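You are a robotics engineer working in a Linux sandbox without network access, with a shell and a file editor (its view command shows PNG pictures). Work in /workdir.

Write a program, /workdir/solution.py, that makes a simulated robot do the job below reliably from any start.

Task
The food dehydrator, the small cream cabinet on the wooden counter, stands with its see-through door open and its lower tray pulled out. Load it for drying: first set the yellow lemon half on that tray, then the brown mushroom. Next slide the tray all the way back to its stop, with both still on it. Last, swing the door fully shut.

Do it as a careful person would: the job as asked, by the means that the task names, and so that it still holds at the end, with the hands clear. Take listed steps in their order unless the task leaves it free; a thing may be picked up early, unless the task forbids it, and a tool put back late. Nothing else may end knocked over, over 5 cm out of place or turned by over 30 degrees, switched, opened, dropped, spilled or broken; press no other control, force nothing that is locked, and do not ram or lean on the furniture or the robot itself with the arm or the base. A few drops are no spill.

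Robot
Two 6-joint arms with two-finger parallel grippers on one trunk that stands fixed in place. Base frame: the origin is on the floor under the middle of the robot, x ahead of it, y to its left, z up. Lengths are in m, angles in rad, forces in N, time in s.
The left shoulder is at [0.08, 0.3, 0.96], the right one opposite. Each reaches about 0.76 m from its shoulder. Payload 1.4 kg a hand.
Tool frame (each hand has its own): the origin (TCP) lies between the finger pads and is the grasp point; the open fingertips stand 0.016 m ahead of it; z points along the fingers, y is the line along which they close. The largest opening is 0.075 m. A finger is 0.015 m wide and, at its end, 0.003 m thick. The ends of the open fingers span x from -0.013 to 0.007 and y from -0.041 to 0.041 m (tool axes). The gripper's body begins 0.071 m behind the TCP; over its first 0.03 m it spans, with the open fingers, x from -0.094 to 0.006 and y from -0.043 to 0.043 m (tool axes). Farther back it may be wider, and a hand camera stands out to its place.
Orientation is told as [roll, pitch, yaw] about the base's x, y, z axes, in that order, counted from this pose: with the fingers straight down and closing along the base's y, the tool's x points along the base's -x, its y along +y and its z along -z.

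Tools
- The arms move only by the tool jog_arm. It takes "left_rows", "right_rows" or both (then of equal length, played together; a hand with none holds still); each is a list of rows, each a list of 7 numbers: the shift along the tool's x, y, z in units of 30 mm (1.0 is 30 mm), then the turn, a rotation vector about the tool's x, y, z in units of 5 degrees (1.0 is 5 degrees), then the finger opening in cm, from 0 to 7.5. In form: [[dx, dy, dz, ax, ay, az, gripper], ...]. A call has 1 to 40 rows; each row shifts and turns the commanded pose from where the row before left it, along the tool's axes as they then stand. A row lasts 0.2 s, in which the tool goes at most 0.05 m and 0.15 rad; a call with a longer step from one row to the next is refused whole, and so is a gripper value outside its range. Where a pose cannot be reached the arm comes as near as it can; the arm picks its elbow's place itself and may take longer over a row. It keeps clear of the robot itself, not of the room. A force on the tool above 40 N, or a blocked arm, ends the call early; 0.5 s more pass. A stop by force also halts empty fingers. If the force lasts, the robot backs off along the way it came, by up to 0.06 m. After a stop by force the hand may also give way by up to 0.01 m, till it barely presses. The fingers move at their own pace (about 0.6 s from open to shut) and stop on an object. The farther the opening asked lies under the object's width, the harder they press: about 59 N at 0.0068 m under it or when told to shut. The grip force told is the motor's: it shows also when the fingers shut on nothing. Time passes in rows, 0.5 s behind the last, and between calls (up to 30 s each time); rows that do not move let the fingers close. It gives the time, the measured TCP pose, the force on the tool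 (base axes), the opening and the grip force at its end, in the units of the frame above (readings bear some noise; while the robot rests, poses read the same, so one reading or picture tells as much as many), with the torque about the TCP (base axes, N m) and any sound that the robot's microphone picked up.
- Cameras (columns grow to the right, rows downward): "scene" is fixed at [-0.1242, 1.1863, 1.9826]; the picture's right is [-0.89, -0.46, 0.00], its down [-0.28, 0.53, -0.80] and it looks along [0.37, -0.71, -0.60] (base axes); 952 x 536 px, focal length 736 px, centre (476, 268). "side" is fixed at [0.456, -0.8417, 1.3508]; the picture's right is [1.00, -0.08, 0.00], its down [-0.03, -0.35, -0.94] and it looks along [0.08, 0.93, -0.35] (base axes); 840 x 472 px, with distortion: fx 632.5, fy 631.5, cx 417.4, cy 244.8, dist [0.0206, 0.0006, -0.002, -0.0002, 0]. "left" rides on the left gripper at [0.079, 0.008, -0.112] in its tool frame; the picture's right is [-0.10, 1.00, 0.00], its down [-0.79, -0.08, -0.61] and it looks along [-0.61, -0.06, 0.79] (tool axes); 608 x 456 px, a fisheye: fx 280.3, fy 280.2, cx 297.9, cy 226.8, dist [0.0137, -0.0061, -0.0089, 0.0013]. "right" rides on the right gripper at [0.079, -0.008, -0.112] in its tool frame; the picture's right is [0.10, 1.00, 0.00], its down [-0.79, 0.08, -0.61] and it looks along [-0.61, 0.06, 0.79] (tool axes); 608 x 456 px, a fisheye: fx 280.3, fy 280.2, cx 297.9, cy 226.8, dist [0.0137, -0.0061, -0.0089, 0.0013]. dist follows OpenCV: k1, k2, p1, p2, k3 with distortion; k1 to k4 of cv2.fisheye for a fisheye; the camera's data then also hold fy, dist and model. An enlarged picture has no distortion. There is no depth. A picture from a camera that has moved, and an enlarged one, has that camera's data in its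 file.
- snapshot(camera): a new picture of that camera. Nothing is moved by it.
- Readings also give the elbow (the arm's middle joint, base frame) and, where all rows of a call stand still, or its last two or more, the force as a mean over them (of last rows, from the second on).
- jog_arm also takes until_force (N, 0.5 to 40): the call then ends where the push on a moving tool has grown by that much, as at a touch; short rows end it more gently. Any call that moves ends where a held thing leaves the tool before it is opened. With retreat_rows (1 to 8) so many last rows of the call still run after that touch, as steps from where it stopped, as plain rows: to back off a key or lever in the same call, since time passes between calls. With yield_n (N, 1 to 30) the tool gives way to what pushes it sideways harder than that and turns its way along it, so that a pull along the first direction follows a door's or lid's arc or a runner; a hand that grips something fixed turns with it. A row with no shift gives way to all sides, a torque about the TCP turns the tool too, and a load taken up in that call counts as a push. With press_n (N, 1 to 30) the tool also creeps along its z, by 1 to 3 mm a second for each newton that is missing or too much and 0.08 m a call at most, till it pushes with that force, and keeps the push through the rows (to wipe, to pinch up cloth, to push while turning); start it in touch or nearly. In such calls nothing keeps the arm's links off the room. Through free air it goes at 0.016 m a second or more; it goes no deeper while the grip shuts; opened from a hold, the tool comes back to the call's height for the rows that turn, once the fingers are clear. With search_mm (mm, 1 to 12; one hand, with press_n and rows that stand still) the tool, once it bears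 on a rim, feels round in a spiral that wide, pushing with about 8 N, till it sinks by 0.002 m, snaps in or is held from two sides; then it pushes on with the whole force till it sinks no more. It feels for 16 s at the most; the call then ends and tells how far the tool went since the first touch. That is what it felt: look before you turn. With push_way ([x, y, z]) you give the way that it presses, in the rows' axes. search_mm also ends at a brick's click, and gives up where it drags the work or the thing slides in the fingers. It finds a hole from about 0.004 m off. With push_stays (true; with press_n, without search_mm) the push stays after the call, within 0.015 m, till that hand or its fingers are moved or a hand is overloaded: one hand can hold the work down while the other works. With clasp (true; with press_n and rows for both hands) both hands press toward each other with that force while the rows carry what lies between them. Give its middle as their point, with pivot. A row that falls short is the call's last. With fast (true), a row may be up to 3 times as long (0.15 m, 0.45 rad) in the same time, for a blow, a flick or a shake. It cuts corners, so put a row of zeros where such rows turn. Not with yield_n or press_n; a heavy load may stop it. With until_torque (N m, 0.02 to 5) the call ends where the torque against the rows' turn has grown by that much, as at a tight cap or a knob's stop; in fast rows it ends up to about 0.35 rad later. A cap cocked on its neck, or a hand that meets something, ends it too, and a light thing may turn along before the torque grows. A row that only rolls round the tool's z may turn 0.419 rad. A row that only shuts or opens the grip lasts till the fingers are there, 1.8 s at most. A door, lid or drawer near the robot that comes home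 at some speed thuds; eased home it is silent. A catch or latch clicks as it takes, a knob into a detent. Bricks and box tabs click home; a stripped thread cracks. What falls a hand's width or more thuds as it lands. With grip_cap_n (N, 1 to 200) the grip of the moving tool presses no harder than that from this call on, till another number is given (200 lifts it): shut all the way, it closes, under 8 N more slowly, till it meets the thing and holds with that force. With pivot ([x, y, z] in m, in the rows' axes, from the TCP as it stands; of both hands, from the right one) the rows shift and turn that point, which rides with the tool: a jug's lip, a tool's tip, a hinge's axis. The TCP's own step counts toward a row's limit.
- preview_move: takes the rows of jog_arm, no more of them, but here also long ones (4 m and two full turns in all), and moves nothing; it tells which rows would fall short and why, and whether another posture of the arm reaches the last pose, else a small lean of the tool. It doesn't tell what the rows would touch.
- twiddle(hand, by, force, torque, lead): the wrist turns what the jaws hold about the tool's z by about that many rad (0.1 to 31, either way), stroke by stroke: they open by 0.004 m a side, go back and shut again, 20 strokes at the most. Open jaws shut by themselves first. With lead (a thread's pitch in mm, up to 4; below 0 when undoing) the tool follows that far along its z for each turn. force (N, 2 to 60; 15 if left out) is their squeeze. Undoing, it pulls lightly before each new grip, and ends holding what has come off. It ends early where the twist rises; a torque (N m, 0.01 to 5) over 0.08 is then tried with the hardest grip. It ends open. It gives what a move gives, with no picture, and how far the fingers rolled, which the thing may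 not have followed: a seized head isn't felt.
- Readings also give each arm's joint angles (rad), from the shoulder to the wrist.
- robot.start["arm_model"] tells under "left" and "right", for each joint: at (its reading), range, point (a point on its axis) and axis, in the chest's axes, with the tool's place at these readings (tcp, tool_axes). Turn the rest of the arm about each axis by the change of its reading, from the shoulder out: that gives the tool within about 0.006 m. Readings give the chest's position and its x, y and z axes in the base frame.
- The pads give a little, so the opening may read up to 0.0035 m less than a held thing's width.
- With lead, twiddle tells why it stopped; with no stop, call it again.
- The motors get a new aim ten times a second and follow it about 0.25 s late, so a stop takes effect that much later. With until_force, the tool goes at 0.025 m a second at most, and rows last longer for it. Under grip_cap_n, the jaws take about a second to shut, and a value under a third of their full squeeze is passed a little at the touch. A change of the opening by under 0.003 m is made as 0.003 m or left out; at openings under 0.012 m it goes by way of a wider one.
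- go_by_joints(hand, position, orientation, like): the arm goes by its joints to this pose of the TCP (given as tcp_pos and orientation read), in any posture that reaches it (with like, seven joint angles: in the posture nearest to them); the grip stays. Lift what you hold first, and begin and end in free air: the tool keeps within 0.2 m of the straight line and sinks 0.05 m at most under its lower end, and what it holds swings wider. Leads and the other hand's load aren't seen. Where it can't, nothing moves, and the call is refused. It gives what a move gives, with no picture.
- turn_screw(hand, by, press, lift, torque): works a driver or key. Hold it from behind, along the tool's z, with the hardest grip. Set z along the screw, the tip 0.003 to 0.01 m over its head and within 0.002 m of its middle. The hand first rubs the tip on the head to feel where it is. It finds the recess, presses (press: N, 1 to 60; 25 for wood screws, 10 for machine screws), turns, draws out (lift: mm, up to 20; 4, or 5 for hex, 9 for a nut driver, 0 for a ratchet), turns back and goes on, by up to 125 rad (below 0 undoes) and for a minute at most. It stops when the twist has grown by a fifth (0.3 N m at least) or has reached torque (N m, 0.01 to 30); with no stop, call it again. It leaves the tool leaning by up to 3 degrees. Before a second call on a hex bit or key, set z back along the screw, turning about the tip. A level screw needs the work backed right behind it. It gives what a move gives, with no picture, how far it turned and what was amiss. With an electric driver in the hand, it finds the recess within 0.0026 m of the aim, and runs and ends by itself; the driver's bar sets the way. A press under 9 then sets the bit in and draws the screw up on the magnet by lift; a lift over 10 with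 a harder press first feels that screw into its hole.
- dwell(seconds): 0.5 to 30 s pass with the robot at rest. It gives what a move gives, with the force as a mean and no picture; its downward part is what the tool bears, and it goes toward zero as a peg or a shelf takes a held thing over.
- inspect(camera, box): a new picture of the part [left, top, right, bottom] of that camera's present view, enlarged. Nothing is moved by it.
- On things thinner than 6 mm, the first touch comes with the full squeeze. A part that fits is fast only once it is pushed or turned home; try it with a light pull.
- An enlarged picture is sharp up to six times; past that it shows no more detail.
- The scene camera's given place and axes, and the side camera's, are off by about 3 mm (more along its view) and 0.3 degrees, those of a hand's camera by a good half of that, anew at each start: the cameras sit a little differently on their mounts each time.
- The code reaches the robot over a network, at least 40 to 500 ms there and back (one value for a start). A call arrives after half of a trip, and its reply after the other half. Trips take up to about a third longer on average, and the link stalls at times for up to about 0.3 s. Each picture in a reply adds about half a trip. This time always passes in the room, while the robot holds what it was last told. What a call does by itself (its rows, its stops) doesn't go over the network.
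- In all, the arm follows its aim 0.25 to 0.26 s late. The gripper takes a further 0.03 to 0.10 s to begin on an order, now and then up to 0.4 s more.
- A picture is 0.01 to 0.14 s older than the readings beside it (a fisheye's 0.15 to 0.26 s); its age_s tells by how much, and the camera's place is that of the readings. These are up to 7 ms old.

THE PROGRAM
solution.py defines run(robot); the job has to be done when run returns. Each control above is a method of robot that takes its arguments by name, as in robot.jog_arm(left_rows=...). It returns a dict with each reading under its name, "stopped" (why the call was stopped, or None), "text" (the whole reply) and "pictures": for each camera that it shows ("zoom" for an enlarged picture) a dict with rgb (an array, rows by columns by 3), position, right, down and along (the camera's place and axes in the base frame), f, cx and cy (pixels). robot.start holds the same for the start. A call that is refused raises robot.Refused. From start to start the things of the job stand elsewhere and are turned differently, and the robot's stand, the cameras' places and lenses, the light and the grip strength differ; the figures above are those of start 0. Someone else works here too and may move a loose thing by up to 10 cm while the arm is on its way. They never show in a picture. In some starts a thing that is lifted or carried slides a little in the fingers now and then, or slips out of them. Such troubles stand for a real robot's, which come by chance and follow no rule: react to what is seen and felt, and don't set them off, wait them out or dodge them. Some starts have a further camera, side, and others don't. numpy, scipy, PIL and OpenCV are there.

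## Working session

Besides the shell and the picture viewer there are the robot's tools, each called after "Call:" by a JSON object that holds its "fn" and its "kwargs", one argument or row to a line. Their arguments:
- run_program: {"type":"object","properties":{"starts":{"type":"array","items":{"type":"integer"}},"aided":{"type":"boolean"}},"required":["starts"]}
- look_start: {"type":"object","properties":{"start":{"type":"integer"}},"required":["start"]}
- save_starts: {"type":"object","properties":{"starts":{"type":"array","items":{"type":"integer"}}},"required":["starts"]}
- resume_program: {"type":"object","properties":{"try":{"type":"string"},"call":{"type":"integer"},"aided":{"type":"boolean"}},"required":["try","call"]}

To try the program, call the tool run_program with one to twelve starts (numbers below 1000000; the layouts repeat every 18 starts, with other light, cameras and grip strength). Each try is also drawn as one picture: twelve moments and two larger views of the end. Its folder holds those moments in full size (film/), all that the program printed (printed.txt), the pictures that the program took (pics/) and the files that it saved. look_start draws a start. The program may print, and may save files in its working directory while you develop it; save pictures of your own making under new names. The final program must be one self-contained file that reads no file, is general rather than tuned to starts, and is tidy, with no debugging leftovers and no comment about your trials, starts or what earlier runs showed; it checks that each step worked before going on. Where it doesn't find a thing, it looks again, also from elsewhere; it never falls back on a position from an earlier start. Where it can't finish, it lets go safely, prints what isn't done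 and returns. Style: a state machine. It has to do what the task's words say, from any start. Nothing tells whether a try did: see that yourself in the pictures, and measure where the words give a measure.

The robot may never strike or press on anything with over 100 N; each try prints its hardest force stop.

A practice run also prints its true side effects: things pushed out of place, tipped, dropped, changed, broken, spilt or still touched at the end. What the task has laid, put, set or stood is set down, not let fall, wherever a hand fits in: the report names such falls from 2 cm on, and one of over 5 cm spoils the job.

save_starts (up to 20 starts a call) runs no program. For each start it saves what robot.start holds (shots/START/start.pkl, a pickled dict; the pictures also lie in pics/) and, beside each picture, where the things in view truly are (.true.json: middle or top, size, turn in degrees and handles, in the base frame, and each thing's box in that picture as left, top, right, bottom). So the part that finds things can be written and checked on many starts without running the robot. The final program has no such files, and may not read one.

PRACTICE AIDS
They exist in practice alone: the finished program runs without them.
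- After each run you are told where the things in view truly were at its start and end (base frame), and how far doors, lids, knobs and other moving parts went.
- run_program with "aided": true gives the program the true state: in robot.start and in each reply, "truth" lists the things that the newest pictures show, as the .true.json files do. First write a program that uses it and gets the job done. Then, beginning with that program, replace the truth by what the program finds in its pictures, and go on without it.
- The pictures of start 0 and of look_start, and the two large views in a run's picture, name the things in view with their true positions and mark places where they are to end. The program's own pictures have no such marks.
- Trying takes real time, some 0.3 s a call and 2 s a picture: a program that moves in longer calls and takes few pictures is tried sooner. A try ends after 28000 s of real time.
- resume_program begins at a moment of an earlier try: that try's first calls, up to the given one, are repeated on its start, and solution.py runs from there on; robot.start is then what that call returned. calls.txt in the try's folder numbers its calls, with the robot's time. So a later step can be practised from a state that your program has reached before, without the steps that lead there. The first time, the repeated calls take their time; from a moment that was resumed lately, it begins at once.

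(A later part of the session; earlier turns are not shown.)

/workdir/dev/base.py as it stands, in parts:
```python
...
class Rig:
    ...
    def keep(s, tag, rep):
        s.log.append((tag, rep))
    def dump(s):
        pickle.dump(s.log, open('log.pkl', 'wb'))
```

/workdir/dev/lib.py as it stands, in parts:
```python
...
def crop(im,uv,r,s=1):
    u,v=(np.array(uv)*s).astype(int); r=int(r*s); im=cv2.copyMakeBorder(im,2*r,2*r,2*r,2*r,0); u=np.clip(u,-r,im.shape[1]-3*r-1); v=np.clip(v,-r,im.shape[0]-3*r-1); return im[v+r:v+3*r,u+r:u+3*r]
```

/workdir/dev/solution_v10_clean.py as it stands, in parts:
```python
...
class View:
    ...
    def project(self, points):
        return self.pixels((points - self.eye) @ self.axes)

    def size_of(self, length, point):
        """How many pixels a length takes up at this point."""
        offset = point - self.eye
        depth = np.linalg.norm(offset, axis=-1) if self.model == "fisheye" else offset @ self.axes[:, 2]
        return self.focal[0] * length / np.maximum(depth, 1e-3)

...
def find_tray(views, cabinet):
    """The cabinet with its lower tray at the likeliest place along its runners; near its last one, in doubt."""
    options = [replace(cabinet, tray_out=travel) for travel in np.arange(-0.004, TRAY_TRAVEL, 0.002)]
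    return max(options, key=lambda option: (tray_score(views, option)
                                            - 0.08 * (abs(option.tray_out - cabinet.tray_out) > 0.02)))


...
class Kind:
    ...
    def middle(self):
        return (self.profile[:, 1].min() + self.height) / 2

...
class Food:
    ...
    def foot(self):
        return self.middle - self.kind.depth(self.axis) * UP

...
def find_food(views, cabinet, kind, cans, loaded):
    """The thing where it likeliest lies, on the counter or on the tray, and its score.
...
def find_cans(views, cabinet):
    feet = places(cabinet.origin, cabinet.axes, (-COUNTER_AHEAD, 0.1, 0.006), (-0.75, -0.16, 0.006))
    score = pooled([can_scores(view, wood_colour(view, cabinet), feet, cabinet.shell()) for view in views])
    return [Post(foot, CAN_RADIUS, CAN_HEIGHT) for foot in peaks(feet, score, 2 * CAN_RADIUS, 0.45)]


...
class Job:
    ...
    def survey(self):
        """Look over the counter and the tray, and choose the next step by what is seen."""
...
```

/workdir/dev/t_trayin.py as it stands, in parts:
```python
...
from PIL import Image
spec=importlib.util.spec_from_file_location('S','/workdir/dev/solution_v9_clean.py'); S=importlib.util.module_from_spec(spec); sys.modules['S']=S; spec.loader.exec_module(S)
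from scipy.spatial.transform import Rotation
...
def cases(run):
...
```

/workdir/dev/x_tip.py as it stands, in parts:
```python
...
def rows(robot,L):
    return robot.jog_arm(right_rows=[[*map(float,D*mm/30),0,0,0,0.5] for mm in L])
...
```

Call:
{"fn": "run_program", "kwargs": {
  "starts": [5075,5080,5081,5082,5083,5084,5085,5086,5087]
}}

```text
start 5075: the program ran to its end; ended at 385 s after 153 calls; force stops 0; side effects: none; picture: runs/081_start5075/film.png
truly, at the start (base frame, m): lemon half middle [0.64, -0.279, 0.915], turned -176.0 degrees; lower dehydrator tray mesh top [0.69, -0.02, 0.943], turned -90.0 degrees; mushroom middle [0.681, -0.519, 0.922], turned -163.0 degrees; lower dehydrator tray middle [0.687, -0.02, 0.943], slid to 0.16 (shut 0.0, open 0.17); dehydrator door middle [0.576, 0.161, 1.0], turned to 108.0 degrees (shut 0.0, open 110.0); tumble dryer start button middle [0.501, 0.365, 0.76], slid to -0.0 (shut 0.0, open 0.002); tumble dryer power button middle [0.501, 0.47, 0.76], slid to -0.0 (shut 0.0, open 0.002); empty ginger ale can middle [0.6, -0.553, 0.944], turned -90.0 degrees; tumble dryer program dial middle [0.493, 0.625, 0.776], turned to 0.0 degrees (shut 0.0, open 315.0); empty lemonade can middle [0.61, -0.638, 0.944], turned -90.0 degrees; dehydrator dial middle [0.709, -0.11, 1.13], turned to 0.0 degrees (shut 0.0, open 180.0)
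truly, at the end (base frame, m): lower dehydrator tray middle [0.847, -0.02, 0.943], slid to 0.0 (shut 0.0, open 0.17); dehydrator door middle [0.715, -0.025, 1.0], turned to 0.0 degrees (shut 0.0, open 110.0); dehydrator dial middle [0.709, -0.11, 1.13], turned to 0.0 degrees (shut 0.0, open 180.0); tumble dryer start button middle [0.501, 0.365, 0.76], slid to -0.0 (shut 0.0, open 0.002); upper dehydrator tray middle [0.847, -0.02, 1.018], slid to 0.0 (shut 0.0, open 0.17); tumble dryer power button middle [0.501, 0.47, 0.76], slid to -0.0 (shut 0.0, open 0.002); food dehydrator middle [0.85, -0.02, 1.03], turned -90.0 degrees
truly, parts that move: lower dehydrator tray slides from 0 (shut) to 170 (open) mm: 160 at the start, -0 to 160 on the way, 0 at the end; dehydrator door turns from 0 (shut) to 110 (open) degrees: 108 at the start, 0 to 108 on the way, 0 at the end; tumble dryer start button slides from 0 (shut) to 2 (open) mm: -0 at the start, -0 to -0 on the way, -0 at the end; tumble dryer power button slides from 0 (shut) to 2 (open) mm: -0 at the start, -0 to -0 on the way, -0 at the end; tumble dryer program dial turns from 0 (shut) to 315 (open) degrees: 0 at the start, 0 to 0 on the way, 0 at the end; dehydrator dial turns from 0 (shut) to 180 (open) degrees: 0 at the start, 0 to 0 on the way, 0 at the end; upper dehydrator tray slides from 0 (shut) to 170 (open) mm: 0 at the start, 0 to 0 on the way, 0 at the end; clothes peg jaw turns from 0 (shut) to 14 (open) degrees: -0 at the start, -0 to -0 on the way, -0 at the end

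start 5080: the program ran to its end; ended at 262 s after 111 calls; force stops 0; side effects: none; picture: runs/081_start5080/film.png
truly, at the start (base frame, m): lemon half middle [0.58, -0.27, 0.915], turned -115.0 degrees; lower dehydrator tray mesh top [0.69, 0.03, 0.943], turned -90.0 degrees; mushroom middle [0.684, -0.286, 0.922], turned -48.0 degrees; lower dehydrator tray middle [0.687, 0.03, 0.943], slid to 0.16 (shut 0.0, open 0.17); dehydrator door middle [0.576, 0.211, 1.0], turned to 108.0 degrees (shut 0.0, open 110.0); tumble dryer start button middle [0.501, 0.415, 0.76], slid to -0.0 (shut 0.0, open 0.002); empty ginger ale can middle [0.6, -0.47, 0.944], turned -90.0 degrees; tumble dryer power button middle [0.501, 0.52, 0.76], slid to -0.0 (shut 0.0, open 0.002); empty lemonade can middle [0.61, -0.555, 0.944], turned -90.0 degrees; tumble dryer program dial middle [0.493, 0.675, 0.776], turned to 0.0 degrees (shut 0.0, open 315.0)
truly, at the end (base frame, m): lower dehydrator tray middle [0.847, 0.03, 0.943], slid to 0.0 (shut 0.0, open 0.17); dehydrator door middle [0.714, 0.025, 1.0], turned to 0.0 degrees (shut 0.0, open 110.0); dehydrator dial middle [0.709, -0.06, 1.13], turned to 0.0 degrees (shut 0.0, open 180.0); tumble dryer start button middle [0.501, 0.415, 0.76], slid to -0.0 (shut 0.0, open 0.002); empty ginger ale can middle [0.6, -0.47, 0.944], turned -90.0 degrees; upper dehydrator tray middle [0.847, 0.03, 1.018], slid to 0.0 (shut 0.0, open 0.17); tumble dryer power button middle [0.501, 0.52, 0.76], slid to -0.0 (shut 0.0, open 0.002); food dehydrator middle [0.85, 0.03, 1.03], turned -90.0 degrees
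truly, parts that move: lower dehydrator tray slides from 0 (shut) to 170 (open) mm: 160 at the start, -0 to 160 on the way, 0 at the end; dehydrator door turns from 0 (shut) to 110 (open) degrees: 108 at the start, 0 to 108 on the way, 0 at the end; tumble dryer start button slides from 0 (shut) to 2 (open) mm: -0 at the start, -0 to -0 on the way, -0 at the end; tumble dryer power button slides from 0 (shut) to 2 (open) mm: -0 at the start, -0 to -0 on the way, -0 at the end; tumble dryer program dial turns from 0 (shut) to 315 (open) degrees: 0 at the start, 0 to 0 on the way, 0 at the end; dehydrator dial turns from 0 (shut) to 180 (open) degrees: 0 at the start, 0 to 0 on the way, 0 at the end; upper dehydrator tray slides from 0 (shut) to 170 (open) mm: 0 at the start, 0 to 0 on the way, 0 at the end; clothes peg jaw turns from 0 (shut) to 14 (open) degrees: -0 at the start, -0 to -0 on the way, -0 at the end

start 5081: the program ran to its end; ended at 326 s after 142 calls; force stops 0; side effects: none; picture: runs/081_start5081/film.png
truly, at the start (base frame, m): lemon half middle [0.616, -0.079, 0.915], turned 55.0 degrees; lower dehydrator tray mesh top [0.69, 0.13, 0.943], turned -90.0 degrees; mushroom middle [0.568, -0.248, 0.922], turned 50.0 degrees; lower dehydrator tray middle [0.687, 0.13, 0.943], slid to 0.16 (shut 0.0, open 0.17); dehydrator door middle [0.576, 0.311, 1.0], turned to 108.0 degrees (shut 0.0, open 110.0); empty ginger ale can middle [0.6, -0.335, 0.944], turned -90.0 degrees; empty lemonade can middle [0.61, -0.42, 0.944], turned -90.0 degrees; tumble dryer start button middle [0.501, 0.515, 0.76], slid to -0.0 (shut 0.0, open 0.002); rechargeable battery middle [0.68, -0.55, 0.907], turned -90.0 degrees; tumble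 dryer power button middle [0.501, 0.62, 0.76], slid to -0.0 (shut 0.0, open 0.002); rechargeable battery middle [0.692, -0.59, 0.907], turned -81.0 degrees; rechargeable battery middle [0.68, -0.63, 0.907], turned -72.0 degrees
truly, at the end (base frame, m): lower dehydrator tray middle [0.847, 0.13, 0.943], slid to 0.0 (shut 0.0, open 0.17); dehydrator door middle [0.715, 0.125, 1.0], turned to 0.0 degrees (shut 0.0, open 110.0); dehydrator dial middle [0.709, 0.04, 1.13], turned to 0.0 degrees (shut 0.0, open 180.0); tumble dryer start button middle [0.501, 0.515, 0.76], slid to -0.0 (shut 0.0, open 0.002); empty ginger ale can middle [0.6, -0.335, 0.944], turned -90.0 degrees; upper dehydrator tray middle [0.847, 0.13, 1.018], slid to 0.0 (shut 0.0, open 0.17); tumble dryer power button middle [0.501, 0.62, 0.76], slid to -0.0 (shut 0.0, open 0.002); food dehydrator middle [0.85, 0.13, 1.03], turned -90.0 degrees
truly, parts that move: lower dehydrator tray slides from 0 (shut) to 170 (open) mm: 160 at the start, -0 to 160 on the way, 0 at the end; dehydrator door turns from 0 (shut) to 110 (open) degrees: 108 at the start, 0 to 108 on the way, 0 at the end; tumble dryer start button slides from 0 (shut) to 2 (open) mm: -0 at the start, -0 to -0 on the way, -0 at the end; tumble dryer power button slides from 0 (shut) to 2 (open) mm: -0 at the start, -0 to -0 on the way, -0 at the end; dehydrator dial turns from 0 (shut) to 180 (open) degrees: 0 at the start, 0 to 0 on the way, 0 at the end; upper dehydrator tray slides from 0 (shut) to 170 (open) mm: 0 at the start, 0 to 0 on the way, 0 at the end; clothes peg jaw turns from 0 (shut) to 14 (open) degrees: -0 at the start, -0 to -0 on the way, -0 at the end; charger switch turns from -7 (shut) to 7 (open) degrees: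 -7 at the start, -7 to -7 on the way, -7 at the end

start 5082: the program ran to its end; ended at 288 s after 110 calls; force stops 0; side effects: none; picture: runs/081_start5082/film.png
truly, at the start (base frame, m): lemon half middle [0.535, -0.222, 0.915], turned 136.0 degrees; lower dehydrator tray mesh top [0.64, 0.03, 0.943], turned -90.0 degrees; mushroom middle [0.597, -0.33, 0.922], turned 122.0 degrees; lower dehydrator tray middle [0.637, 0.03, 0.943], slid to 0.16 (shut 0.0, open 0.17); dehydrator door middle [0.526, 0.211, 1.0], turned to 108.0 degrees (shut 0.0, open 110.0); tumble dryer start button middle [0.451, 0.415, 0.76], slid to -0.0 (shut 0.0, open 0.002); empty ginger ale can middle [0.55, -0.477, 0.944], turned -90.0 degrees; tumble dryer power button middle [0.451, 0.52, 0.76], slid to -0.0 (shut 0.0, open 0.002); empty lemonade can middle [0.56, -0.562, 0.944], turned -90.0 degrees; tumble dryer program dial middle [0.443, 0.675, 0.776], turned to 0.0 degrees (shut 0.0, open 315.0); upper dehydrator tray middle [0.797, 0.03, 1.018], slid to 0.0 (shut 0.0, open 0.17); dehydrator dial middle [0.659, -0.06, 1.13], turned to 0.0 degrees (shut 0.0, open 180.0)
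truly, at the end (base frame, m): lower dehydrator tray middle [0.797, 0.03, 0.943], slid to 0.0 (shut 0.0, open 0.17); dehydrator door middle [0.665, 0.025, 1.0], turned to 0.0 degrees (shut 0.0, open 110.0); dehydrator dial middle [0.659, -0.06, 1.13], turned to 0.0 degrees (shut 0.0, open 180.0); tumble dryer start button middle [0.451, 0.415, 0.76], slid to -0.0 (shut 0.0, open 0.002); upper dehydrator tray middle [0.797, 0.03, 1.018], slid to 0.0 (shut 0.0, open 0.17); empty ginger ale can middle [0.55, -0.477, 0.944], turned -90.0 degrees; tumble dryer power button middle [0.451, 0.52, 0.76], slid to -0.0 (shut 0.0, open 0.002); food dehydrator middle [0.8, 0.03, 1.03], turned -90.0 degrees
truly, parts that move: lower dehydrator tray slides from 0 (shut) to 170 (open) mm: 160 at the start, -0 to 160 on the way, 0 at the end; dehydrator door turns from 0 (shut) to 110 (open) degrees: 108 at the start, 0 to 108 on the way, 0 at the end; tumble dryer start button slides from 0 (shut) to 2 (open) mm: -0 at the start, -0 to -0 on the way, -0 at the end; tumble dryer power button slides from 0 (shut) to 2 (open) mm: -0 at the start, -0 to -0 on the way, -0 at the end; tumble dryer program dial turns from 0 (shut) to 315 (open) degrees: 0 at the start, 0 to 0 on the way, 0 at the end; upper dehydrator tray slides from 0 (shut) to 170 (open) mm: 0 at the start, 0 to 0 on the way, 0 at the end; dehydrator dial turns from 0 (shut) to 180 (open) degrees: 0 at the start, 0 to 0 on the way, 0 at the end; clothes peg jaw turns from 0 (shut) to 14 (open) degrees: -0 at the start, -0 to -0 on the way, -0 at the end

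start 5083: the program ran to its end; ended at 317 s after 121 calls; force stops 0; side effects: none; picture: runs/081_start5083/film.png
truly, at the start (base frame, m): lemon half middle [0.628, -0.33, 0.915], turned 144.0 degrees; lower dehydrator tray mesh top [0.69, -0.07, 0.943], turned -90.0 degrees; mushroom middle [0.531, -0.491, 0.922], turned 59.0 degrees; lower dehydrator tray middle [0.687, -0.07, 0.943], slid to 0.16 (shut 0.0, open 0.17); dehydrator door middle [0.576, 0.111, 1.0], turned to 108.0 degrees (shut 0.0, open 110.0); tumble dryer start button middle [0.501, 0.315, 0.76], slid to -0.0 (shut 0.0, open 0.002); tumble dryer power button middle [0.501, 0.42, 0.76], slid to -0.0 (shut 0.0, open 0.002); tumble dryer program dial middle [0.493, 0.575, 0.776], turned to 0.0 degrees (shut 0.0, open 315.0); empty ginger ale can middle [0.6, -0.6, 0.944], turned -90.0 degrees; dehydrator dial middle [0.709, -0.16, 1.13], turned to 0.0 degrees (shut 0.0, open 180.0); empty lemonade can middle [0.61, -0.685, 0.944], turned -90.0 degrees
truly, at the end (base frame, m): lower dehydrator tray middle [0.847, -0.07, 0.943], slid to 0.0 (shut 0.0, open 0.17); dehydrator door middle [0.715, -0.075, 1.0], turned to 0.0 degrees (shut 0.0, open 110.0); dehydrator dial middle [0.709, -0.16, 1.13], turned to 0.0 degrees (shut 0.0, open 180.0); tumble dryer start button middle [0.501, 0.315, 0.76], slid to -0.0 (shut 0.0, open 0.002); upper dehydrator tray middle [0.847, -0.07, 1.018], slid to 0.0 (shut 0.0, open 0.17); tumble dryer power button middle [0.501, 0.42, 0.76], slid to -0.0 (shut 0.0, open 0.002); food dehydrator middle [0.85, -0.07, 1.03], turned -90.0 degrees; empty ginger ale can middle [0.6, -0.6, 0.944], turned -90.0 degrees
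truly, parts that move: lower dehydrator tray slides from 0 (shut) to 170 (open) mm: 160 at the start, -0 to 160 on the way, 0 at the end; dehydrator door turns from 0 (shut) to 110 (open) degrees: 108 at the start, 0 to 108 on the way, 0 at the end; tumble dryer start button slides from 0 (shut) to 2 (open) mm: -0 at the start, -0 to -0 on the way, -0 at the end; tumble dryer power button slides from 0 (shut) to 2 (open) mm: -0 at the start, -0 to -0 on the way, -0 at the end; tumble dryer program dial turns from 0 (shut) to 315 (open) degrees: 0 at the start, 0 to 0 on the way, 0 at the end; dehydrator dial turns from 0 (shut) to 180 (open) degrees: 0 at the start, 0 to 0 on the way, 0 at the end; upper dehydrator tray slides from 0 (shut) to 170 (open) mm: 0 at the start, 0 to 0 on the way, 0 at the end; charger switch turns from -7 (shut) to 7 (open) degrees: -7 at the start, -7 to -7 on the way, -7 at the end

start 5084: the program ran to its end; ended at 324 s after 132 calls; force stops 0; side effects: none; picture: runs/081_start5084/film.png
truly, at the start (base frame, m): lemon half middle [0.58, -0.085, 0.915], turned -12.0 degrees; lower dehydrator tray mesh top [0.69, -0.02, 0.943], turned -90.0 degrees; mushroom middle [0.531, -0.296, 0.922], turned -106.0 degrees; lower dehydrator tray middle [0.687, -0.02, 0.943], slid to 0.16 (shut 0.0, open 0.17); dehydrator door middle [0.576, 0.161, 1.0], turned to 108.0 degrees (shut 0.0, open 110.0); tumble dryer start button middle [0.501, 0.365, 0.76], slid to -0.0 (shut 0.0, open 0.002); empty ginger ale can middle [0.545, -0.385, 0.944], turned -90.0 degrees; tumble dryer power button middle [0.501, 0.47, 0.76], slid to -0.0 (shut 0.0, open 0.002); empty lemonade can middle [0.555, -0.47, 0.944], turned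 -90.0 degrees; tumble dryer program dial middle [0.493, 0.625, 0.776], turned to 0.0 degrees (shut 0.0, open 315.0); rechargeable battery middle [0.625, -0.6, 0.907], turned -90.0 degrees; rechargeable battery middle [0.637, -0.64, 0.907], turned -81.0 degrees; dehydrator dial middle [0.709, -0.11, 1.13], turned to 0.0 degrees (shut 0.0, open 180.0); rechargeable battery middle [0.625, -0.68, 0.907], turned -72.0 degrees
truly, at the end (base frame, m): lower dehydrator tray middle [0.847, -0.02, 0.943], slid to 0.0 (shut 0.0, open 0.17); dehydrator door middle [0.715, -0.025, 1.0], turned to 0.0 degrees (shut 0.0, open 110.0); dehydrator dial middle [0.709, -0.11, 1.13], turned to 0.0 degrees (shut 0.0, open 180.0); empty ginger ale can middle [0.545, -0.385, 0.944], turned -90.0 degrees; empty lemonade can middle [0.555, -0.47, 0.944], turned -90.0 degrees; tumble dryer start button middle [0.501, 0.365, 0.76], slid to -0.0 (shut 0.0, open 0.002); upper dehydrator tray middle [0.847, -0.02, 1.018], slid to 0.0 (shut 0.0, open 0.17); tumble dryer power button middle [0.501, 0.47, 0.76], slid to -0.0 (shut 0.0, open 0.002); food dehydrator middle [0.85, -0.02, 1.03], turned -90.0 degrees
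truly, parts that move: lower dehydrator tray slides from 0 (shut) to 170 (open) mm: 160 at the start, -0 to 160 on the way, 0 at the end; dehydrator door turns from 0 (shut) to 110 (open) degrees: 108 at the start, 0 to 108 on the way, 0 at the end; tumble dryer start button slides from 0 (shut) to 2 (open) mm: -0 at the start, -0 to -0 on the way, -0 at the end; tumble dryer power button slides from 0 (shut) to 2 (open) mm: -0 at the start, -0 to -0 on the way, -0 at the end; tumble dryer program dial turns from 0 (shut) to 315 (open) degrees: 0 at the start, 0 to 0 on the way, 0 at the end; dehydrator dial turns from 0 (shut) to 180 (open) degrees: 0 at the start, 0 to 0 on the way, 0 at the end; upper dehydrator tray slides from 0 (shut) to 170 (open) mm: 0 at the start, 0 to 0 on the way, 0 at the end; clothes peg jaw turns from 0 (shut) to 14 (open) degrees: -0 at the start, -0 to -0 on the way, -0 at the end

start 5085: the program ran to its end; ended at 332 s after 136 calls; force stops 0; side effects: none; picture: runs/081_start5085/film.png
truly, at the start (base frame, m): lemon half middle [0.624, -0.323, 0.915], turned 114.0 degrees; lower dehydrator tray mesh top [0.64, 0.08, 0.943], turned -90.0 degrees; mushroom middle [0.478, -0.344, 0.922], turned 34.0 degrees; lower dehydrator tray middle [0.637, 0.08, 0.943], slid to 0.16 (shut 0.0, open 0.17); dehydrator door middle [0.526, 0.261, 1.0], turned to 108.0 degrees (shut 0.0, open 110.0); empty ginger ale can middle [0.55, -0.428, 0.944], turned -90.0 degrees; tumble dryer start button middle [0.451, 0.465, 0.76], slid to -0.0 (shut 0.0, open 0.002); empty lemonade can middle [0.56, -0.513, 0.944], turned -90.0 degrees; tumble dryer power button middle [0.451, 0.57, 0.76], slid to -0.0 (shut 0.0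, open 0.002)
truly, at the end (base frame, m): lower dehydrator tray middle [0.797, 0.08, 0.943], slid to 0.0 (shut 0.0, open 0.17); dehydrator door middle [0.665, 0.075, 1.0], turned to 0.0 degrees (shut 0.0, open 110.0); dehydrator dial middle [0.659, -0.01, 1.13], turned to 0.0 degrees (shut 0.0, open 180.0); tumble dryer start button middle [0.451, 0.465, 0.76], slid to -0.0 (shut 0.0, open 0.002); upper dehydrator tray middle [0.797, 0.08, 1.018], slid to 0.0 (shut 0.0, open 0.17); tumble dryer power button middle [0.451, 0.57, 0.76], slid to -0.0 (shut 0.0, open 0.002); food dehydrator middle [0.8, 0.08, 1.03], turned -90.0 degrees; empty ginger ale can middle [0.55, -0.428, 0.944], turned -90.0 degrees
truly, parts that move: lower dehydrator tray slides from 0 (shut) to 170 (open) mm: 160 at the start, -0 to 160 on the way, 0 at the end; dehydrator door turns from 0 (shut) to 110 (open) degrees: 108 at the start, 0 to 108 on the way, 0 at the end; tumble dryer start button slides from 0 (shut) to 2 (open) mm: -0 at the start, -0 to -0 on the way, -0 at the end; tumble dryer power button slides from 0 (shut) to 2 (open) mm: -0 at the start, -0 to -0 on the way, -0 at the end; dehydrator dial turns from 0 (shut) to 180 (open) degrees: 0 at the start, 0 to 0 on the way, 0 at the end; charger switch turns from -7 (shut) to 7 (open) degrees: -7 at the start, -7 to -7 on the way, -7 at the end; left charger contact slides from 0 (shut) to 7 (open) mm: -0 at the start, -0 to -0 on the way, -0 at the end; right charger contact slides from 0 (shut) to 7 (open) mm: -0 at the start, -0 to -0 on the way, -0 at the end

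start 5086: the program ran to its end; ended at 294 s after 122 calls; force stops 0; side effects: none; picture: runs/081_start5086/film.png
truly, at the start (base frame, m): lemon half middle [0.527, -0.264, 0.915], turned -121.0 degrees; lower dehydrator tray mesh top [0.64, 0.03, 0.943], turned -90.0 degrees; mushroom middle [0.629, -0.352, 0.922], turned 41.0 degrees; lower dehydrator tray middle [0.637, 0.03, 0.943], slid to 0.16 (shut 0.0, open 0.17); dehydrator door middle [0.526, 0.211, 1.0], turned to 108.0 degrees (shut 0.0, open 110.0); tumble dryer start button middle [0.451, 0.415, 0.76], slid to -0.0 (shut 0.0, open 0.002); empty ginger ale can middle [0.55, -0.454, 0.944], turned -90.0 degrees; tumble dryer power button middle [0.451, 0.52, 0.76], slid to -0.0 (shut 0.0, open 0.002); empty lemonade can middle [0.56, -0.539, 0.944], turned -90.0 degrees; tumble dryer program dial middle [0.443, 0.675, 0.776], turned to 0.0 degrees (shut 0.0, open 315.0); upper dehydrator tray middle [0.797, 0.03, 1.018], slid to 0.0 (shut 0.0, open 0.17); dehydrator dial middle [0.659, -0.06, 1.13], turned to 0.0 degrees (shut 0.0, open 180.0); rechargeable battery middle [0.63, -0.669, 0.907], turned -90.0 degrees; face cloth middle [0.752, 0.673, 0.857], its own corners [[0.653, 0.571, 0.856], [0.847, 0.573, 0.858], [0.847, 0.767, 0.857], [0.653, 0.767, 0.857]], 100% lying open
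truly, at the end (base frame, m): dehydrator door middle [0.665, 0.025, 1.0], turned to 0.0 degrees (shut 0.0, open 110.0); dehydrator dial middle [0.659, -0.06, 1.13], turned to 0.0 degrees (shut 0.0, open 180.0); tumble dryer start button middle [0.451, 0.415, 0.76], slid to -0.0 (shut 0.0, open 0.002); empty ginger ale can middle [0.55, -0.454, 0.944], turned -90.0 degrees; tumble dryer power button middle [0.451, 0.52, 0.76], slid to -0.0 (shut 0.0, open 0.002); food dehydrator middle [0.8, 0.03, 1.03], turned -90.0 degrees
truly, parts that move: lower dehydrator tray slides from 0 (shut) to 170 (open) mm: 160 at the start, -0 to 160 on the way, 0 at the end; dehydrator door turns from 0 (shut) to 110 (open) degrees: 108 at the start, 0 to 108 on the way, 0 at the end; tumble dryer start button slides from 0 (shut) to 2 (open) mm: -0 at the start, -0 to -0 on the way, -0 at the end; tumble dryer power button slides from 0 (shut) to 2 (open) mm: -0 at the start, -0 to -0 on the way, -0 at the end; tumble dryer program dial turns from 0 (shut) to 315 (open) degrees: 0 at the start, 0 to 0 on the way, 0 at the end; upper dehydrator tray slides from 0 (shut) to 170 (open) mm: 0 at the start, 0 to 0 on the way, 0 at the end; dehydrator dial turns from 0 (shut) to 180 (open) degrees: 0 at the start, 0 to 0 on the way, 0 at the end; charger switch turns from -7 (shut) to 7 (open) degrees: -7 at the start, -7 to -7 on the way, -7 at the end

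start 5087: the program ran to its end; ended at 405 s after 201 calls; force stops 0; side effects: none; picture: runs/081_start5087/film.png
truly, at the start (base frame, m): lemon half middle [0.5, -0.08, 0.915], turned 65.0 degrees; lower dehydrator tray mesh top [0.64, -0.02, 0.943], turned -90.0 degrees; mushroom middle [0.587, -0.176, 0.922], turned 76.0 degrees; lower dehydrator tray middle [0.637, -0.02, 0.943], slid to 0.16 (shut 0.0, open 0.17); dehydrator door middle [0.526, 0.161, 1.0], turned to 108.0 degrees (shut 0.0, open 110.0); tumble dryer start button middle [0.451, 0.365, 0.76], slid to -0.0 (shut 0.0, open 0.002); empty ginger ale can middle [0.55, -0.279, 0.944], turned -90.0 degrees; empty lemonade can middle [0.56, -0.364, 0.944], turned -90.0 degrees; tumble dryer power button middle [0.451, 0.47, 0.76], slid to -0.0 (shut 0.0, open 0.002); rechargeable battery middle [0.63, -0.494, 0.907], turned -90.0 degrees; rechargeable battery middle [0.642, -0.534, 0.907], turned -81.0 degrees; tumble dryer program dial middle [0.443, 0.625, 0.776], turned to 0.0 degrees (shut 0.0, open 315.0); rechargeable battery middle [0.63, -0.574, 0.907], turned -72.0 degrees; rechargeable battery middle [0.642, -0.614, 0.907], turned -63.0 degrees; dehydrator dial middle [0.659, -0.11, 1.13], turned to 0.0 degrees (shut 0.0, open 180.0); empty tonic can middle [0.54, -0.694, 0.944], turned 0.0 degrees
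truly, at the end (base frame, m): lemon half middle [0.616, 0.028, 0.959], turned 77.0 degrees; lower dehydrator tray mesh top [0.649, -0.02, 0.943], turned -90.0 degrees; mushroom middle [0.611, -0.177, 0.923], turned 67.0 degrees; lower dehydrator tray middle [0.646, -0.02, 0.943], slid to 0.1509 (shut 0.0, open 0.17); dehydrator door middle [0.526, 0.161, 1.0], turned to 108.0 degrees (shut 0.0, open 110.0); empty ginger ale can middle [0.55, -0.279, 0.944], turned -90.0 degrees; dehydrator dial middle [0.659, -0.11, 1.13], turned to 0.0 degrees (shut 0.0, open 180.0); empty lemonade can middle [0.56, -0.364, 0.944], turned -90.0 degrees; tumble dryer start button middle [0.451, 0.365, 0.76], slid to -0.0 (shut 0.0, open 0.002); upper dehydrator tray middle [0.797, -0.02, 1.018], slid to 0.0 (shut 0.0, open 0.17); food dehydrator middle [0.8, -0.02, 1.03], turned -90.0 degrees; rechargeable battery middle [0.63, -0.494, 0.907], turned -90.0 degrees; tumble dryer power button middle [0.451, 0.47, 0.76], slid to -0.0 (shut 0.0, open 0.002)
truly, parts that move: lower dehydrator tray slides from 0 (shut) to 170 (open) mm: 160 at the start, 148.8 to 160 on the way, 150.9 at the end; dehydrator door turns from 0 (shut) to 110 (open) degrees: 108 at the start, 108 to 108 on the way, 108 at the end; tumble dryer start button slides from 0 (shut) to 2 (open) mm: -0 at the start, -0 to -0 on the way, -0 at the end; tumble dryer power button slides from 0 (shut) to 2 (open) mm: -0 at the start, -0 to -0 on the way, -0 at the end; tumble dryer program dial turns from 0 (shut) to 315 (open) degrees: 0 at the start, 0 to 0 on the way, 0 at the end; dehydrator dial turns from 0 (shut) to 180 (open) degrees: 0 at the start, 0 to 0 on the way, 0 at the end; upper dehydrator tray slides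 from 0 (shut) to 170 (open) mm: 0 at the start, 0 to 0 on the way, 0 at the end; clothes peg jaw turns from 0 (shut) to 14 (open) degrees: -0 at the start, -0 to -0 on the way, -0 at the end
no way to take the mushroom
no way to take the mushroom
Not done: mushroom on the tray, tray slid in, door shut
```

```bash
cd /workdir/runs/081_start5087; awk '{printf "%s:%d%s ", $1, $2, substr($4,1,1)} END{print ""}' calls.txt | fold -w 220; python3 - <<'E'
from PIL import Image, ImageDraw
import glob
fs=sorted(glob.glob('pics/*_right.png'))[1:]
print(len(fs))
W,H=272,190
m=Image.new('RGB',(W*7,H*6))
for i,f in enumerate(fs[:42]):
    im=Image.open(f).convert('RGB').crop((40,10,560,373)).resize((W,H),Image.LANCZOS).rotate(180); ImageDraw.Draw(im).text((3,3),f[5:8],fill=(255,0,0))
    m.paste(im,((i%7)*W,(i//7)*H))
m.save('/tmp/m.png')
E
```

```text
1:0s 2:0s 3:2i 4:2i 5:8j 6:8s 7:9i 8:9i 9:18j 10:23j 11:23s 12:25j 13:27j 14:28j 15:30j 16:30s 17:32j 18:33j 19:34j 20:36j 21:36s 22:47j 23:47s 24:49j 25:50j 26:51j 27:52j 28:55j 29:61j 30:61s 31:61i 32:61i 33:71j 34:77j
 35:78s 36:79j 37:81j 38:83j 39:84j 40:84s 41:86j 42:92j 43:92s 44:93i 45:93i 46:103j 47:109j 48:109s 49:111j 50:113j 51:115j 52:116j 53:116s 54:118j 55:119j 56:120j 57:121j 58:121s 59:123j 60:124j 61:126j 62:127j 63:127
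s 64:129j 65:135j 66:136s 67:136i 68:137i 69:149j 70:156j 71:156s 72:164j 73:165s 74:165i 75:166i 76:178j 77:178s 78:178s 79:178i 80:179i 81:179s 82:180i 83:180i 84:193j 85:193s 86:193s 87:194i 88:194i 89:194s 90:195i 91
:195i 92:208j 93:208s 94:208s 95:208i 96:208i 97:209s 98:210i 99:210i 100:222j 101:222s 102:222s 103:223i 104:223i 105:223s 106:224i 107:224i 108:241j 109:241s 110:242s 111:242i 112:242i 113:243s 114:243i 115:244i 116:25
5j 117:256s 118:256s 119:256i 120:256i 121:257s 122:258i 123:258i 124:270j 125:270s 126:270s 127:270i 128:270i 129:271s 130:272i 131:272i 132:284j 133:284s 134:284s 135:284i 136:284i 137:285s 138:286i 139:286i 140:298j 1
41:298s 142:298s 143:298i 144:298i 145:299s 146:300i 147:300i 148:312j 149:312s 150:312s 151:312i 152:313i 153:313s 154:314i 155:314i 156:327j 157:327s 158:327s 159:328i 160:328i 161:328s 162:329i 163:329i 164:341j 165:3
42s 166:342s 167:342i 168:342i 169:343s 170:343i 171:343i 172:355j 173:356s 174:356s 175:356i 176:356i 177:357s 178:357i 179:358i 180:375j 181:375s 182:375s 183:375i 184:376i 185:376s 186:377i 187:377i 188:386j 189:387s 
190:387s 191:387i 192:387i 193:388s 194:388i 195:388i 196:398j 197:398s 198:398s 199:398i 200:399i 201:405j 
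31
```

View /tmp/m.png

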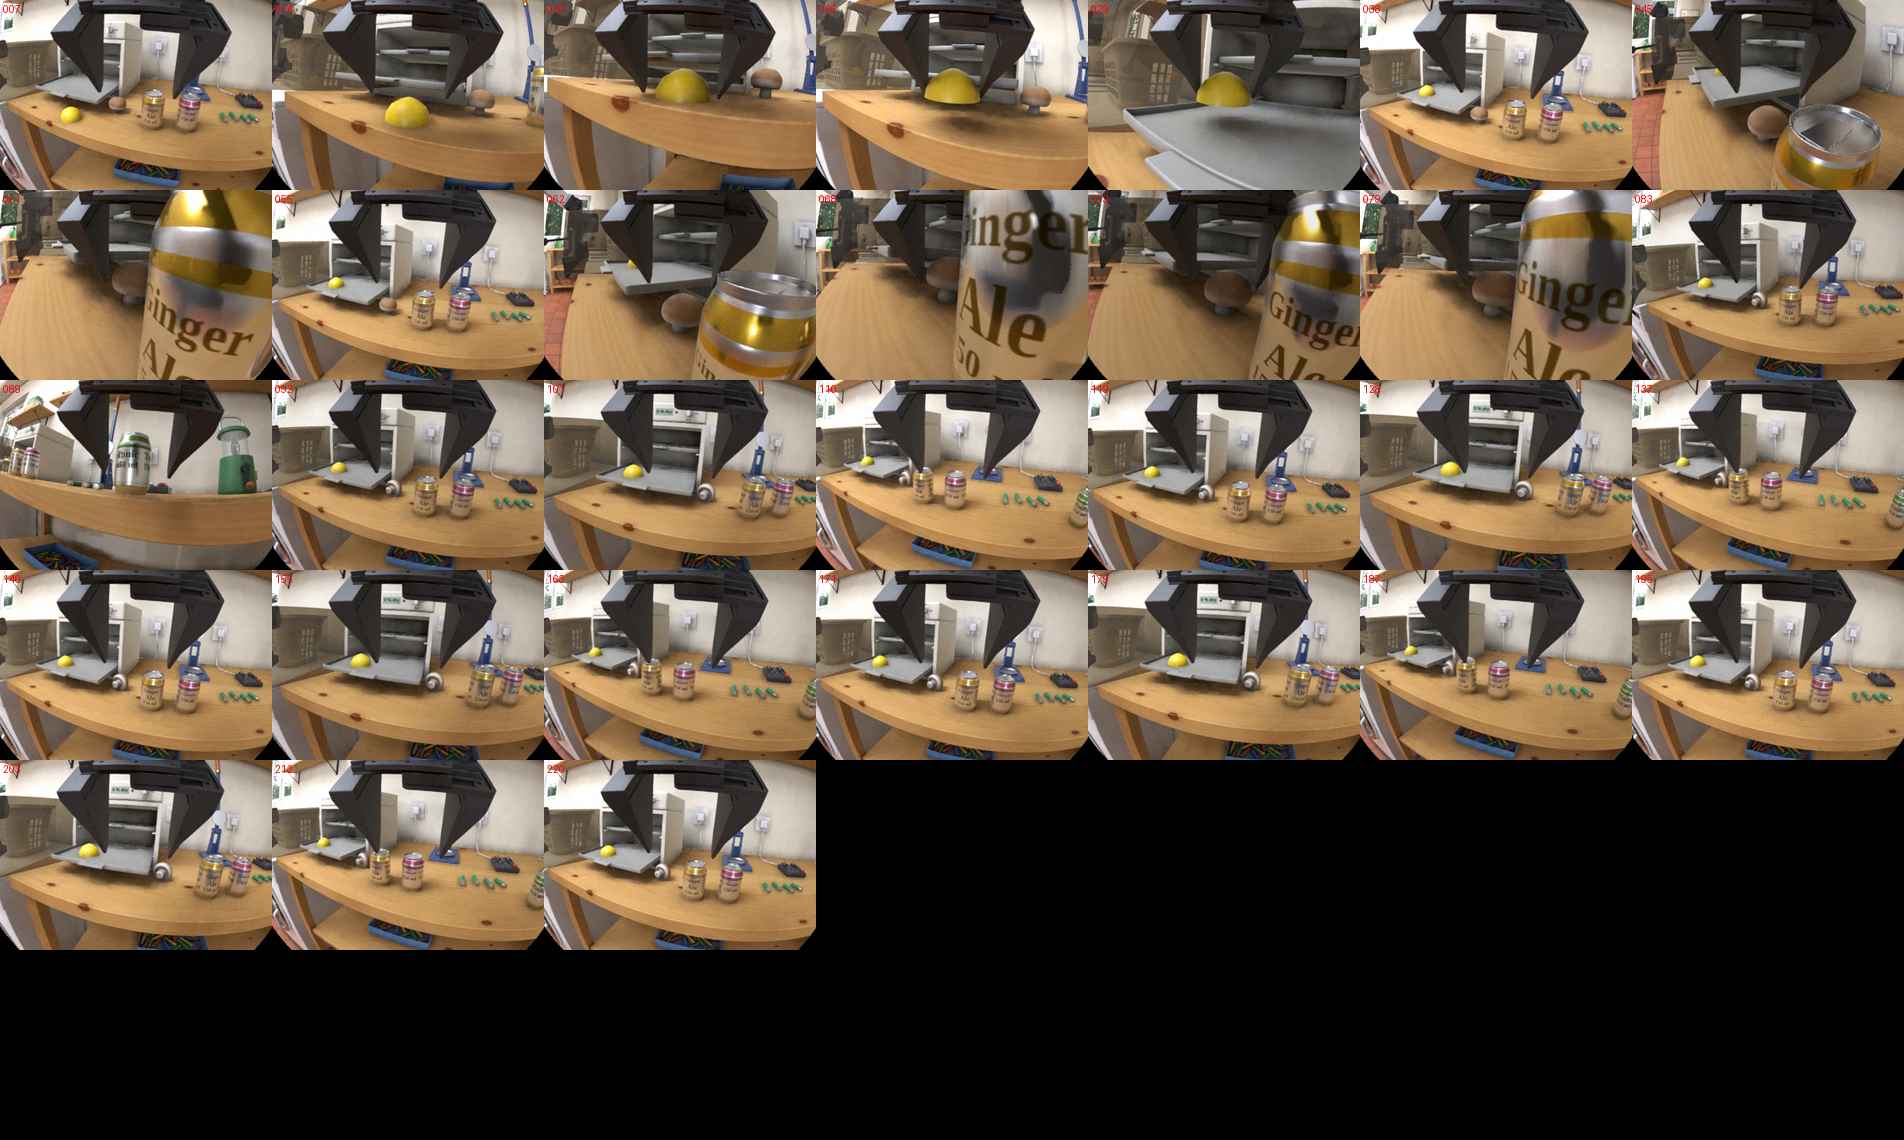

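```bash
cd /workdir; sed -n '/^def above/,/^@dataclass/p' solution.py; sed -n '/    def outline/,/^@dataclass/p' solution.py; sed -n '/^def wood_colour/,/^class Blocked/p' solution.py; grep -n "LOOKOUTS =" -A4 solution.py; ls runs/081_start5087/pics | grep png | sed -n 28,48p | tr '\n' ' '
```

```text
def above(value, limit, softness):
    return 0.5 + 0.5 * np.tanh((value - limit) / softness)


def looks_like_lemon(brightness, warmth, redness):
    return above(-redness, 0.11, 0.04) * above(warmth, -0.25, 0.1) * above(brightness, -1.3, 0.2)


def looks_like_mushroom(brightness, warmth, redness):
    return (above(redness, 0.028, 0.014) * above(-redness, -0.15, 0.03)
            * above(warmth, -0.36, 0.07) * above(-warmth, -0.16, 0.07) * above(brightness, -1.4, 0.2))


def looks_like_metal(brightness, warmth, _redness):
    return above(-warmth, 0.3, 0.1) * above(warmth, -0.95, 0.1) * above(brightness, -0.9, 0.2)


@dataclass(frozen=True, eq=False)
    def outline(self, middle, axis, eye, count):
        """Points round the thing's silhouette, and the tangents there."""
        sight = middle - eye
        distance = np.linalg.norm(sight, axis=-1)[..., None, None]
        ahead = unit(sight)[..., None, :]
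        side = unit(np.cross(ahead, axis))
        angle = ((np.arange(count) + 0.5) * 2 * np.pi / count)[:, None]
        outward = np.cos(angle) * side + np.sin(angle) * np.cross(side, ahead)
        normal = unit(outward - self.radius / distance * ahead)
        rise = normal @ axis
        level = normal - rise[..., None] * axis
        support = np.stack([np.linalg.norm(level, axis=-1), rise], -1) @ self.profile.T
        rim = self.profile[np.argmax(support, -1)] - [0, self.middle]
        return middle[..., None, :] + rim[..., :1] * unit(level) + rim[..., 1:] * axis, np.cross(ahead, outward)


@dataclass(frozen=True, eq=False)
def wood_colour(view, cabinet):
    """The counter's colour in this picture, from the stretch before and beside the cabinet."""
    uv = view.project(places(cabinet.origin, cabinet.axes, (-0.2, 0.2, 0.008), (-0.7, 0.2, 0.008)))
    colours = view.colour[view.index(uv[view.shows(uv)])]
    colours = colours[(colours[:, 1] > 0.3) & (np.abs(colours[:, 2]) < 0.1)]
    return np.median(colours, 0) if len(colours) > 30 else np.array([4.9, 0.67, 0.0])


def thing_scores(view, wood, kind, middles, axis, solids):
    """For each place: how well the thing's colour and outline fit there, and how much of it is in sight."""
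    points, tangents = kind.outline(middles, axis, view.eye, 16)
    middle = points.mean(1, keepdims=True)
    inner = np.concatenate([middle + 0.75 * (points - middle), middle + 0.35 * (points[:, ::2] - middle)], 1)
    outer = middle + 1.35 * (points - middle)

    def sample(where):
        uv = view.project(where)
        seen = view.shows(uv)
        for solid in solids:
            seen &= ~solid.hides(view.eye, where)
        return uv, seen

    def mean(values, seen):
        return np.sum(values * seen, 1) / np.maximum(seen.sum(1), 3)

    def likeness(uv):
        return kind.looks_like(*np.moveaxis(view.colour[view.index(uv)] - wood, -1, 0))

    uv, in_sight = sample(inner)
    inside = mean(likeness(uv), in_sight)
    uv, seen = sample(outer)
    outside = mean(likeness(uv), seen)
    uv, seen = sample(points)
    reach = int(np.clip(view.size_of(0.003, middles.mean(0)), 2, 5))
    edges = mean(view.edge_score(uv, image_normals(view, points, tangents)[1], reach), seen)
    return 0.65 * inside - 0.35 * outside + 0.5 * edges * np.sqrt(inside), in_sight.mean(1)


def can_scores(view, wood, feet, solids):
    """A can shows a metal lid over an upright wall that is neither bare wood nor metal."""
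    lid, in_sight = thing_scores(view, wood, CAN_LID, feet + CAN_HEIGHT * UP, UP, solids)
    heights = np.linspace(0.012, 0.075, 8)[:, None, None]
    sideways = unit(np.cross(feet - view.eye, UP))[:, None, None] * np.array([-1, 1])[:, None] * CAN_RADIUS
    walls = (feet[:, None, None] + heights * UP + sideways).reshape(len(feet), -1, 3)
    uv, normal = image_normals(view, walls, UP)
    wall = mean_edge_score(view, uv, normal, int(np.clip(view.size_of(0.003, feet.mean(0)), 2, 5)))
    front = feet[:, None] + heights[:5, 0] * UP - CAN_RADIUS * unit((feet - view.eye) * [1, 1, 0])[:, None]
    label = above((view.colour[view.index(view.project(front))] - wood)[..., 1], -0.42, 0.1).mean(1)
    return (0.6 * lid + 0.7 * wall * np.sqrt(np.maximum(lid, 0))) * (0.4 + 0.6 * label), in_sight


def pooled(results):
    """One score for each place from the scores of several pictures."""
    score, in_sight = (np.array(column) for column in zip(*results))
    return np.sum(score * in_sight, 0) / (np.sum(in_sight, 0) + 0.15)


def peaks(points, score, apart, least):
    """The points with the best scores over `least`, none of them nearer to another than `apart`."""
    score, found = score.copy(), []
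    while score.max() > least:
        found.append(points[np.argmax(score)])
        score[np.linalg.norm(points - found[-1], axis=1) < apart] = least
    return found


def fit_food(views, food, spread, solids=()):
    """Fit the food's outline; returns it at its new place, and the share of the outline that was found."""
    def shape_of(now):
        shapes = []
        for view in views:
            points, tangents = food.kind.outline(food.middle + now, food.axis, view.eye, 60)
            seen = ~np.any([np.zeros(60, bool)] + [solid.hides(view.eye, points) for solid in solids], 0)
            shapes.append((lambda x, p=points[seen]: p + x - now, tangents[seen]))
        return shapes

    x, _, share = fit_edges(shape_of, views, np.diag(spread), (7, 5, 3, 2, 2))
    return replace(food, middle=food.middle + x), share


def find_food(views, cabinet, kind, cans, loaded):
    """The thing where it likeliest lies, on the counter or on the tray, and its score.

    Once it has been `loaded`, it takes more to believe that it lies on the counter, the more so far from the tray.
    """
    inset = 0.02
    spots = np.vstack([
        places(cabinet.origin, cabinet.axes, (-COUNTER_AHEAD, 0.16, 0.007), (-0.72, 0.14, 0.007)),
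        places(cabinet.point([cabinet.tray_front, 0, TRAY_MESH]), cabinet.axes,
               (inset, TRAY_DEPTH - inset, 0.007), (inset - TRAY_HALF_WIDTH, TRAY_HALF_WIDTH - inset, 0.007))])
    plate = cabinet.tray()[0]
    solids = cabinet.shell() + [replace(plate, high=(*plate.high[:2], TRAY_MESH)), cabinet.tray(upper=True)[0]]
    woods = [wood_colour(view, cabinet) for view in views]

    def scores(where, axis):
        middles = where + kind.depth(axis) * UP
        score = pooled([thing_scores(view, wood, kind, middles, axis, solids) for view, wood in zip(views, woods)])
        in_can = np.any([can.distance(middles) < 0.01 for can in cans], 0)
        strayed = np.maximum(np.linalg.norm(cabinet.local(where) - [-0.08, 0, 0], axis=-1), 0.18)
        return score - 0.2 * in_can - 0.8 * loaded * strayed * ~cabinet.at_tray_height(where)

    score = scores(spots, UP)
    spots = np.vstack([places(spot, cabinet.axes, *[(-0.012, 0.012, 0.003)] * 2)
                       for spot in peaks(spots, score, 0.03, score.max() - 0.15)[:5]])
    axes = [UP] + [np.cos(slant) * UP + np.sin(slant) * heading(yaw)
                   for slant in kind.tumbles for yaw in np.radians(np.arange(0, 360, 30))]
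    table = np.array([scores(spots, axis) - (0 if axis is UP else 0.04) for axis in axes])
    lie, spot = np.unravel_index(np.argmax(table), table.shape)
    food, _ = fit_food(views, Food.resting(kind, spots[spot], axes[lie]), [0.005, 0.005, 0.001], solids)
    return food, table.max()


def find_cans(views, cabinet):
    feet = places(cabinet.origin, cabinet.axes, (-COUNTER_AHEAD, 0.1, 0.006), (-0.75, -0.16, 0.006))
    score = pooled([can_scores(view, wood_colour(view, cabinet), feet, cabinet.shell()) for view in views])
    return [Post(foot, CAN_RADIUS, CAN_HEIGHT) for foot in peaks(feet, score, 2 * CAN_RADIUS, 0.45)]


def spot_food(view, cabinet, food, held):
    """Where a hand picture shows the food; None if it isn't near where it is expected (nearer, if it is held)."""
    ahead = unit(food.middle - view.eye)
    side = unit(np.cross(ahead, UP))
    middles = places(food.middle, np.stack([ahead, side, np.cross(side, ahead)], 1),
                     (-0.02, 0.02, 0.005), (-0.021, 0.021, 0.003), (-0.015, 0.015, 0.003))
    score = pooled([thing_scores(view, wood_colour(view, cabinet), food.kind, middles, food.axis, [])])
    best = np.argmax(score - (25 if held else 4) * np.linalg.norm(middles - food.middle, axis=1))
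    found, share = fit_food([view], replace(food, middle=middles[best]), [0.004] * 3)
    sure = score[best] > 0.5 and share > 0.68 if food.axis[2] > 0.9 else score[best] > 0.25 and share > 0.45
    return found if sure else None


# ------------------------------------------------------------------ moving an arm

ROW_SHIFT, ROW_TURN, MOST_ROWS = 0.03, np.radians(5), 40
FREE, CAREFUL, CREEP, GLIDE, EASE = 0.028, 0.012, 0.005, 0.003, 0.0003      # tool travel in one row
JAW_STEP = 0.004                    # smaller changes of the opening aren't made as told
OVERRUN = 0.014                     # a push that gets this far past where it should end has met nothing
LEAST_SQUEEZE = 1.4                 # a grip of so many newtons carries the food
FRICTION_LAG = np.radians([0.17, 0.65, 0.42, 0.38, 0.28, 0.3])      # each joint trails its command by so much
FIRST_DOUBT = np.concatenate([np.radians([1.0, 1.0, 1.2, 2.5, 2.5, 2.5]), [0.007, 0.007, 0.003]])
DRIFT = np.concatenate([np.radians([0.3, 0.3, 0.4, 0.8, 0.8, 0.8]), [0.001, 0.001, 0.001]])


class Blocked(Exception):
1399:LOOKOUTS = [((-0.30, -0.26, 0.17), 10, 42), ((-0.28, -0.12, 0.14), 5, 44), ((-0.30, -0.40, 0.17), 15, 40)]
1400-INTO_CABINET = 1                    # the lookout that shows the whole tray when it is in
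1401-LEFT_LOOKOUT = ((-0.34, 0.22, 0.17), -20, 45)
1402-LOADING_TRAVEL = 0.08               # the tray has to be out this far to be loaded
1403-TRAY_GIVES = (0.002, 0.003, 0.004)  # each press on the tray is firmer, but none so firm as to shift the cabinet
083_right.png 084_zoom.png 085_zoom.png 089_right.png 092_right.png 093_zoom.png 094_zoom.png 097_scene.png 098_side.png 099_zoom.png 100_zoom.png 101_right.png 102_zoom.png 103_zoom.png 106_scene.png 107_side.png 108_zoom.png 109_zoom.png 110_right.png 111_zoom.png 112_zoom.png 
```

```bash
cd /workdir/dev; sed -i 's/solution_v9_clean.py/solution_v10_clean.py/' t_trayin.py; cat > /tmp/ov2.py <<'E'
import sys; sys.path.insert(0,'/workdir/dev')
from t_trayin import *
import cv2
true=np.array([0.611,-0.177,0.923]); rows=[]; keep=[]
for files,rf in cases('081_start5087')[:3]:
    job,views,ok=survey(files,rf); c=S.find_tray(views,job.cabinet); cans=S.find_cans(views,c)
    food,score=S.find_food(views,c,S.MUSHROOM,cans,False)
    print(rf[-13:],ok,len(views),food.middle.round(3),food.axis.round(2),round(score,2),[k.foot.round(3) for k in cans])
    keep.append(([v.picture for v in views],[v.blocked for v in views],c,cans)); row=[]
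    for v in views:
        mid=v.project(true); half=v.size_of(0.07,true); k=300/(2*half)
        M=np.array([[k,0,150-k*mid[0]],[0,k,150-k*mid[1]]]); row.append(cv2.warpAffine(v.picture['rgb'],M,(300,300),flags=cv2.INTER_CUBIC))
    while len(row)<3: row.append(np.zeros_like(row[0]))
    rows.append(np.hstack(row))
pickle.dump(keep,open('/tmp/k5087.pkl','wb'))
Image.fromarray(np.vstack(rows)).save('/tmp/m.png')
E
python3 /tmp/ov2.py
```

```text
101_right.png True 3 [ 0.473 -0.54   0.925] [-0.   -0.99  0.16] 0.36 [array([ 0.556, -0.359,  0.9  ]), array([ 0.544, -0.275,  0.9  ]), array([ 0.534, -0.677,  0.9  ]), array([ 0.765, -0.184,  0.9  ])]
110_right.png True 3 [ 0.615 -0.176  0.925] [ 0.86 -0.49  0.16] 0.33 [array([ 0.557, -0.359,  0.9  ]), array([ 0.55 , -0.275,  0.9  ]), array([ 0.535, -0.683,  0.9  ])]
119_right.png True 3 [ 0.62  -0.174  0.924] [0.99 0.   0.16] 0.33 [array([ 0.557, -0.359,  0.9  ]), array([ 0.55 , -0.275,  0.9  ]), array([ 0.583, -0.689,  0.9  ]), array([ 0.655, -0.76 ,  0.9  ])]
```

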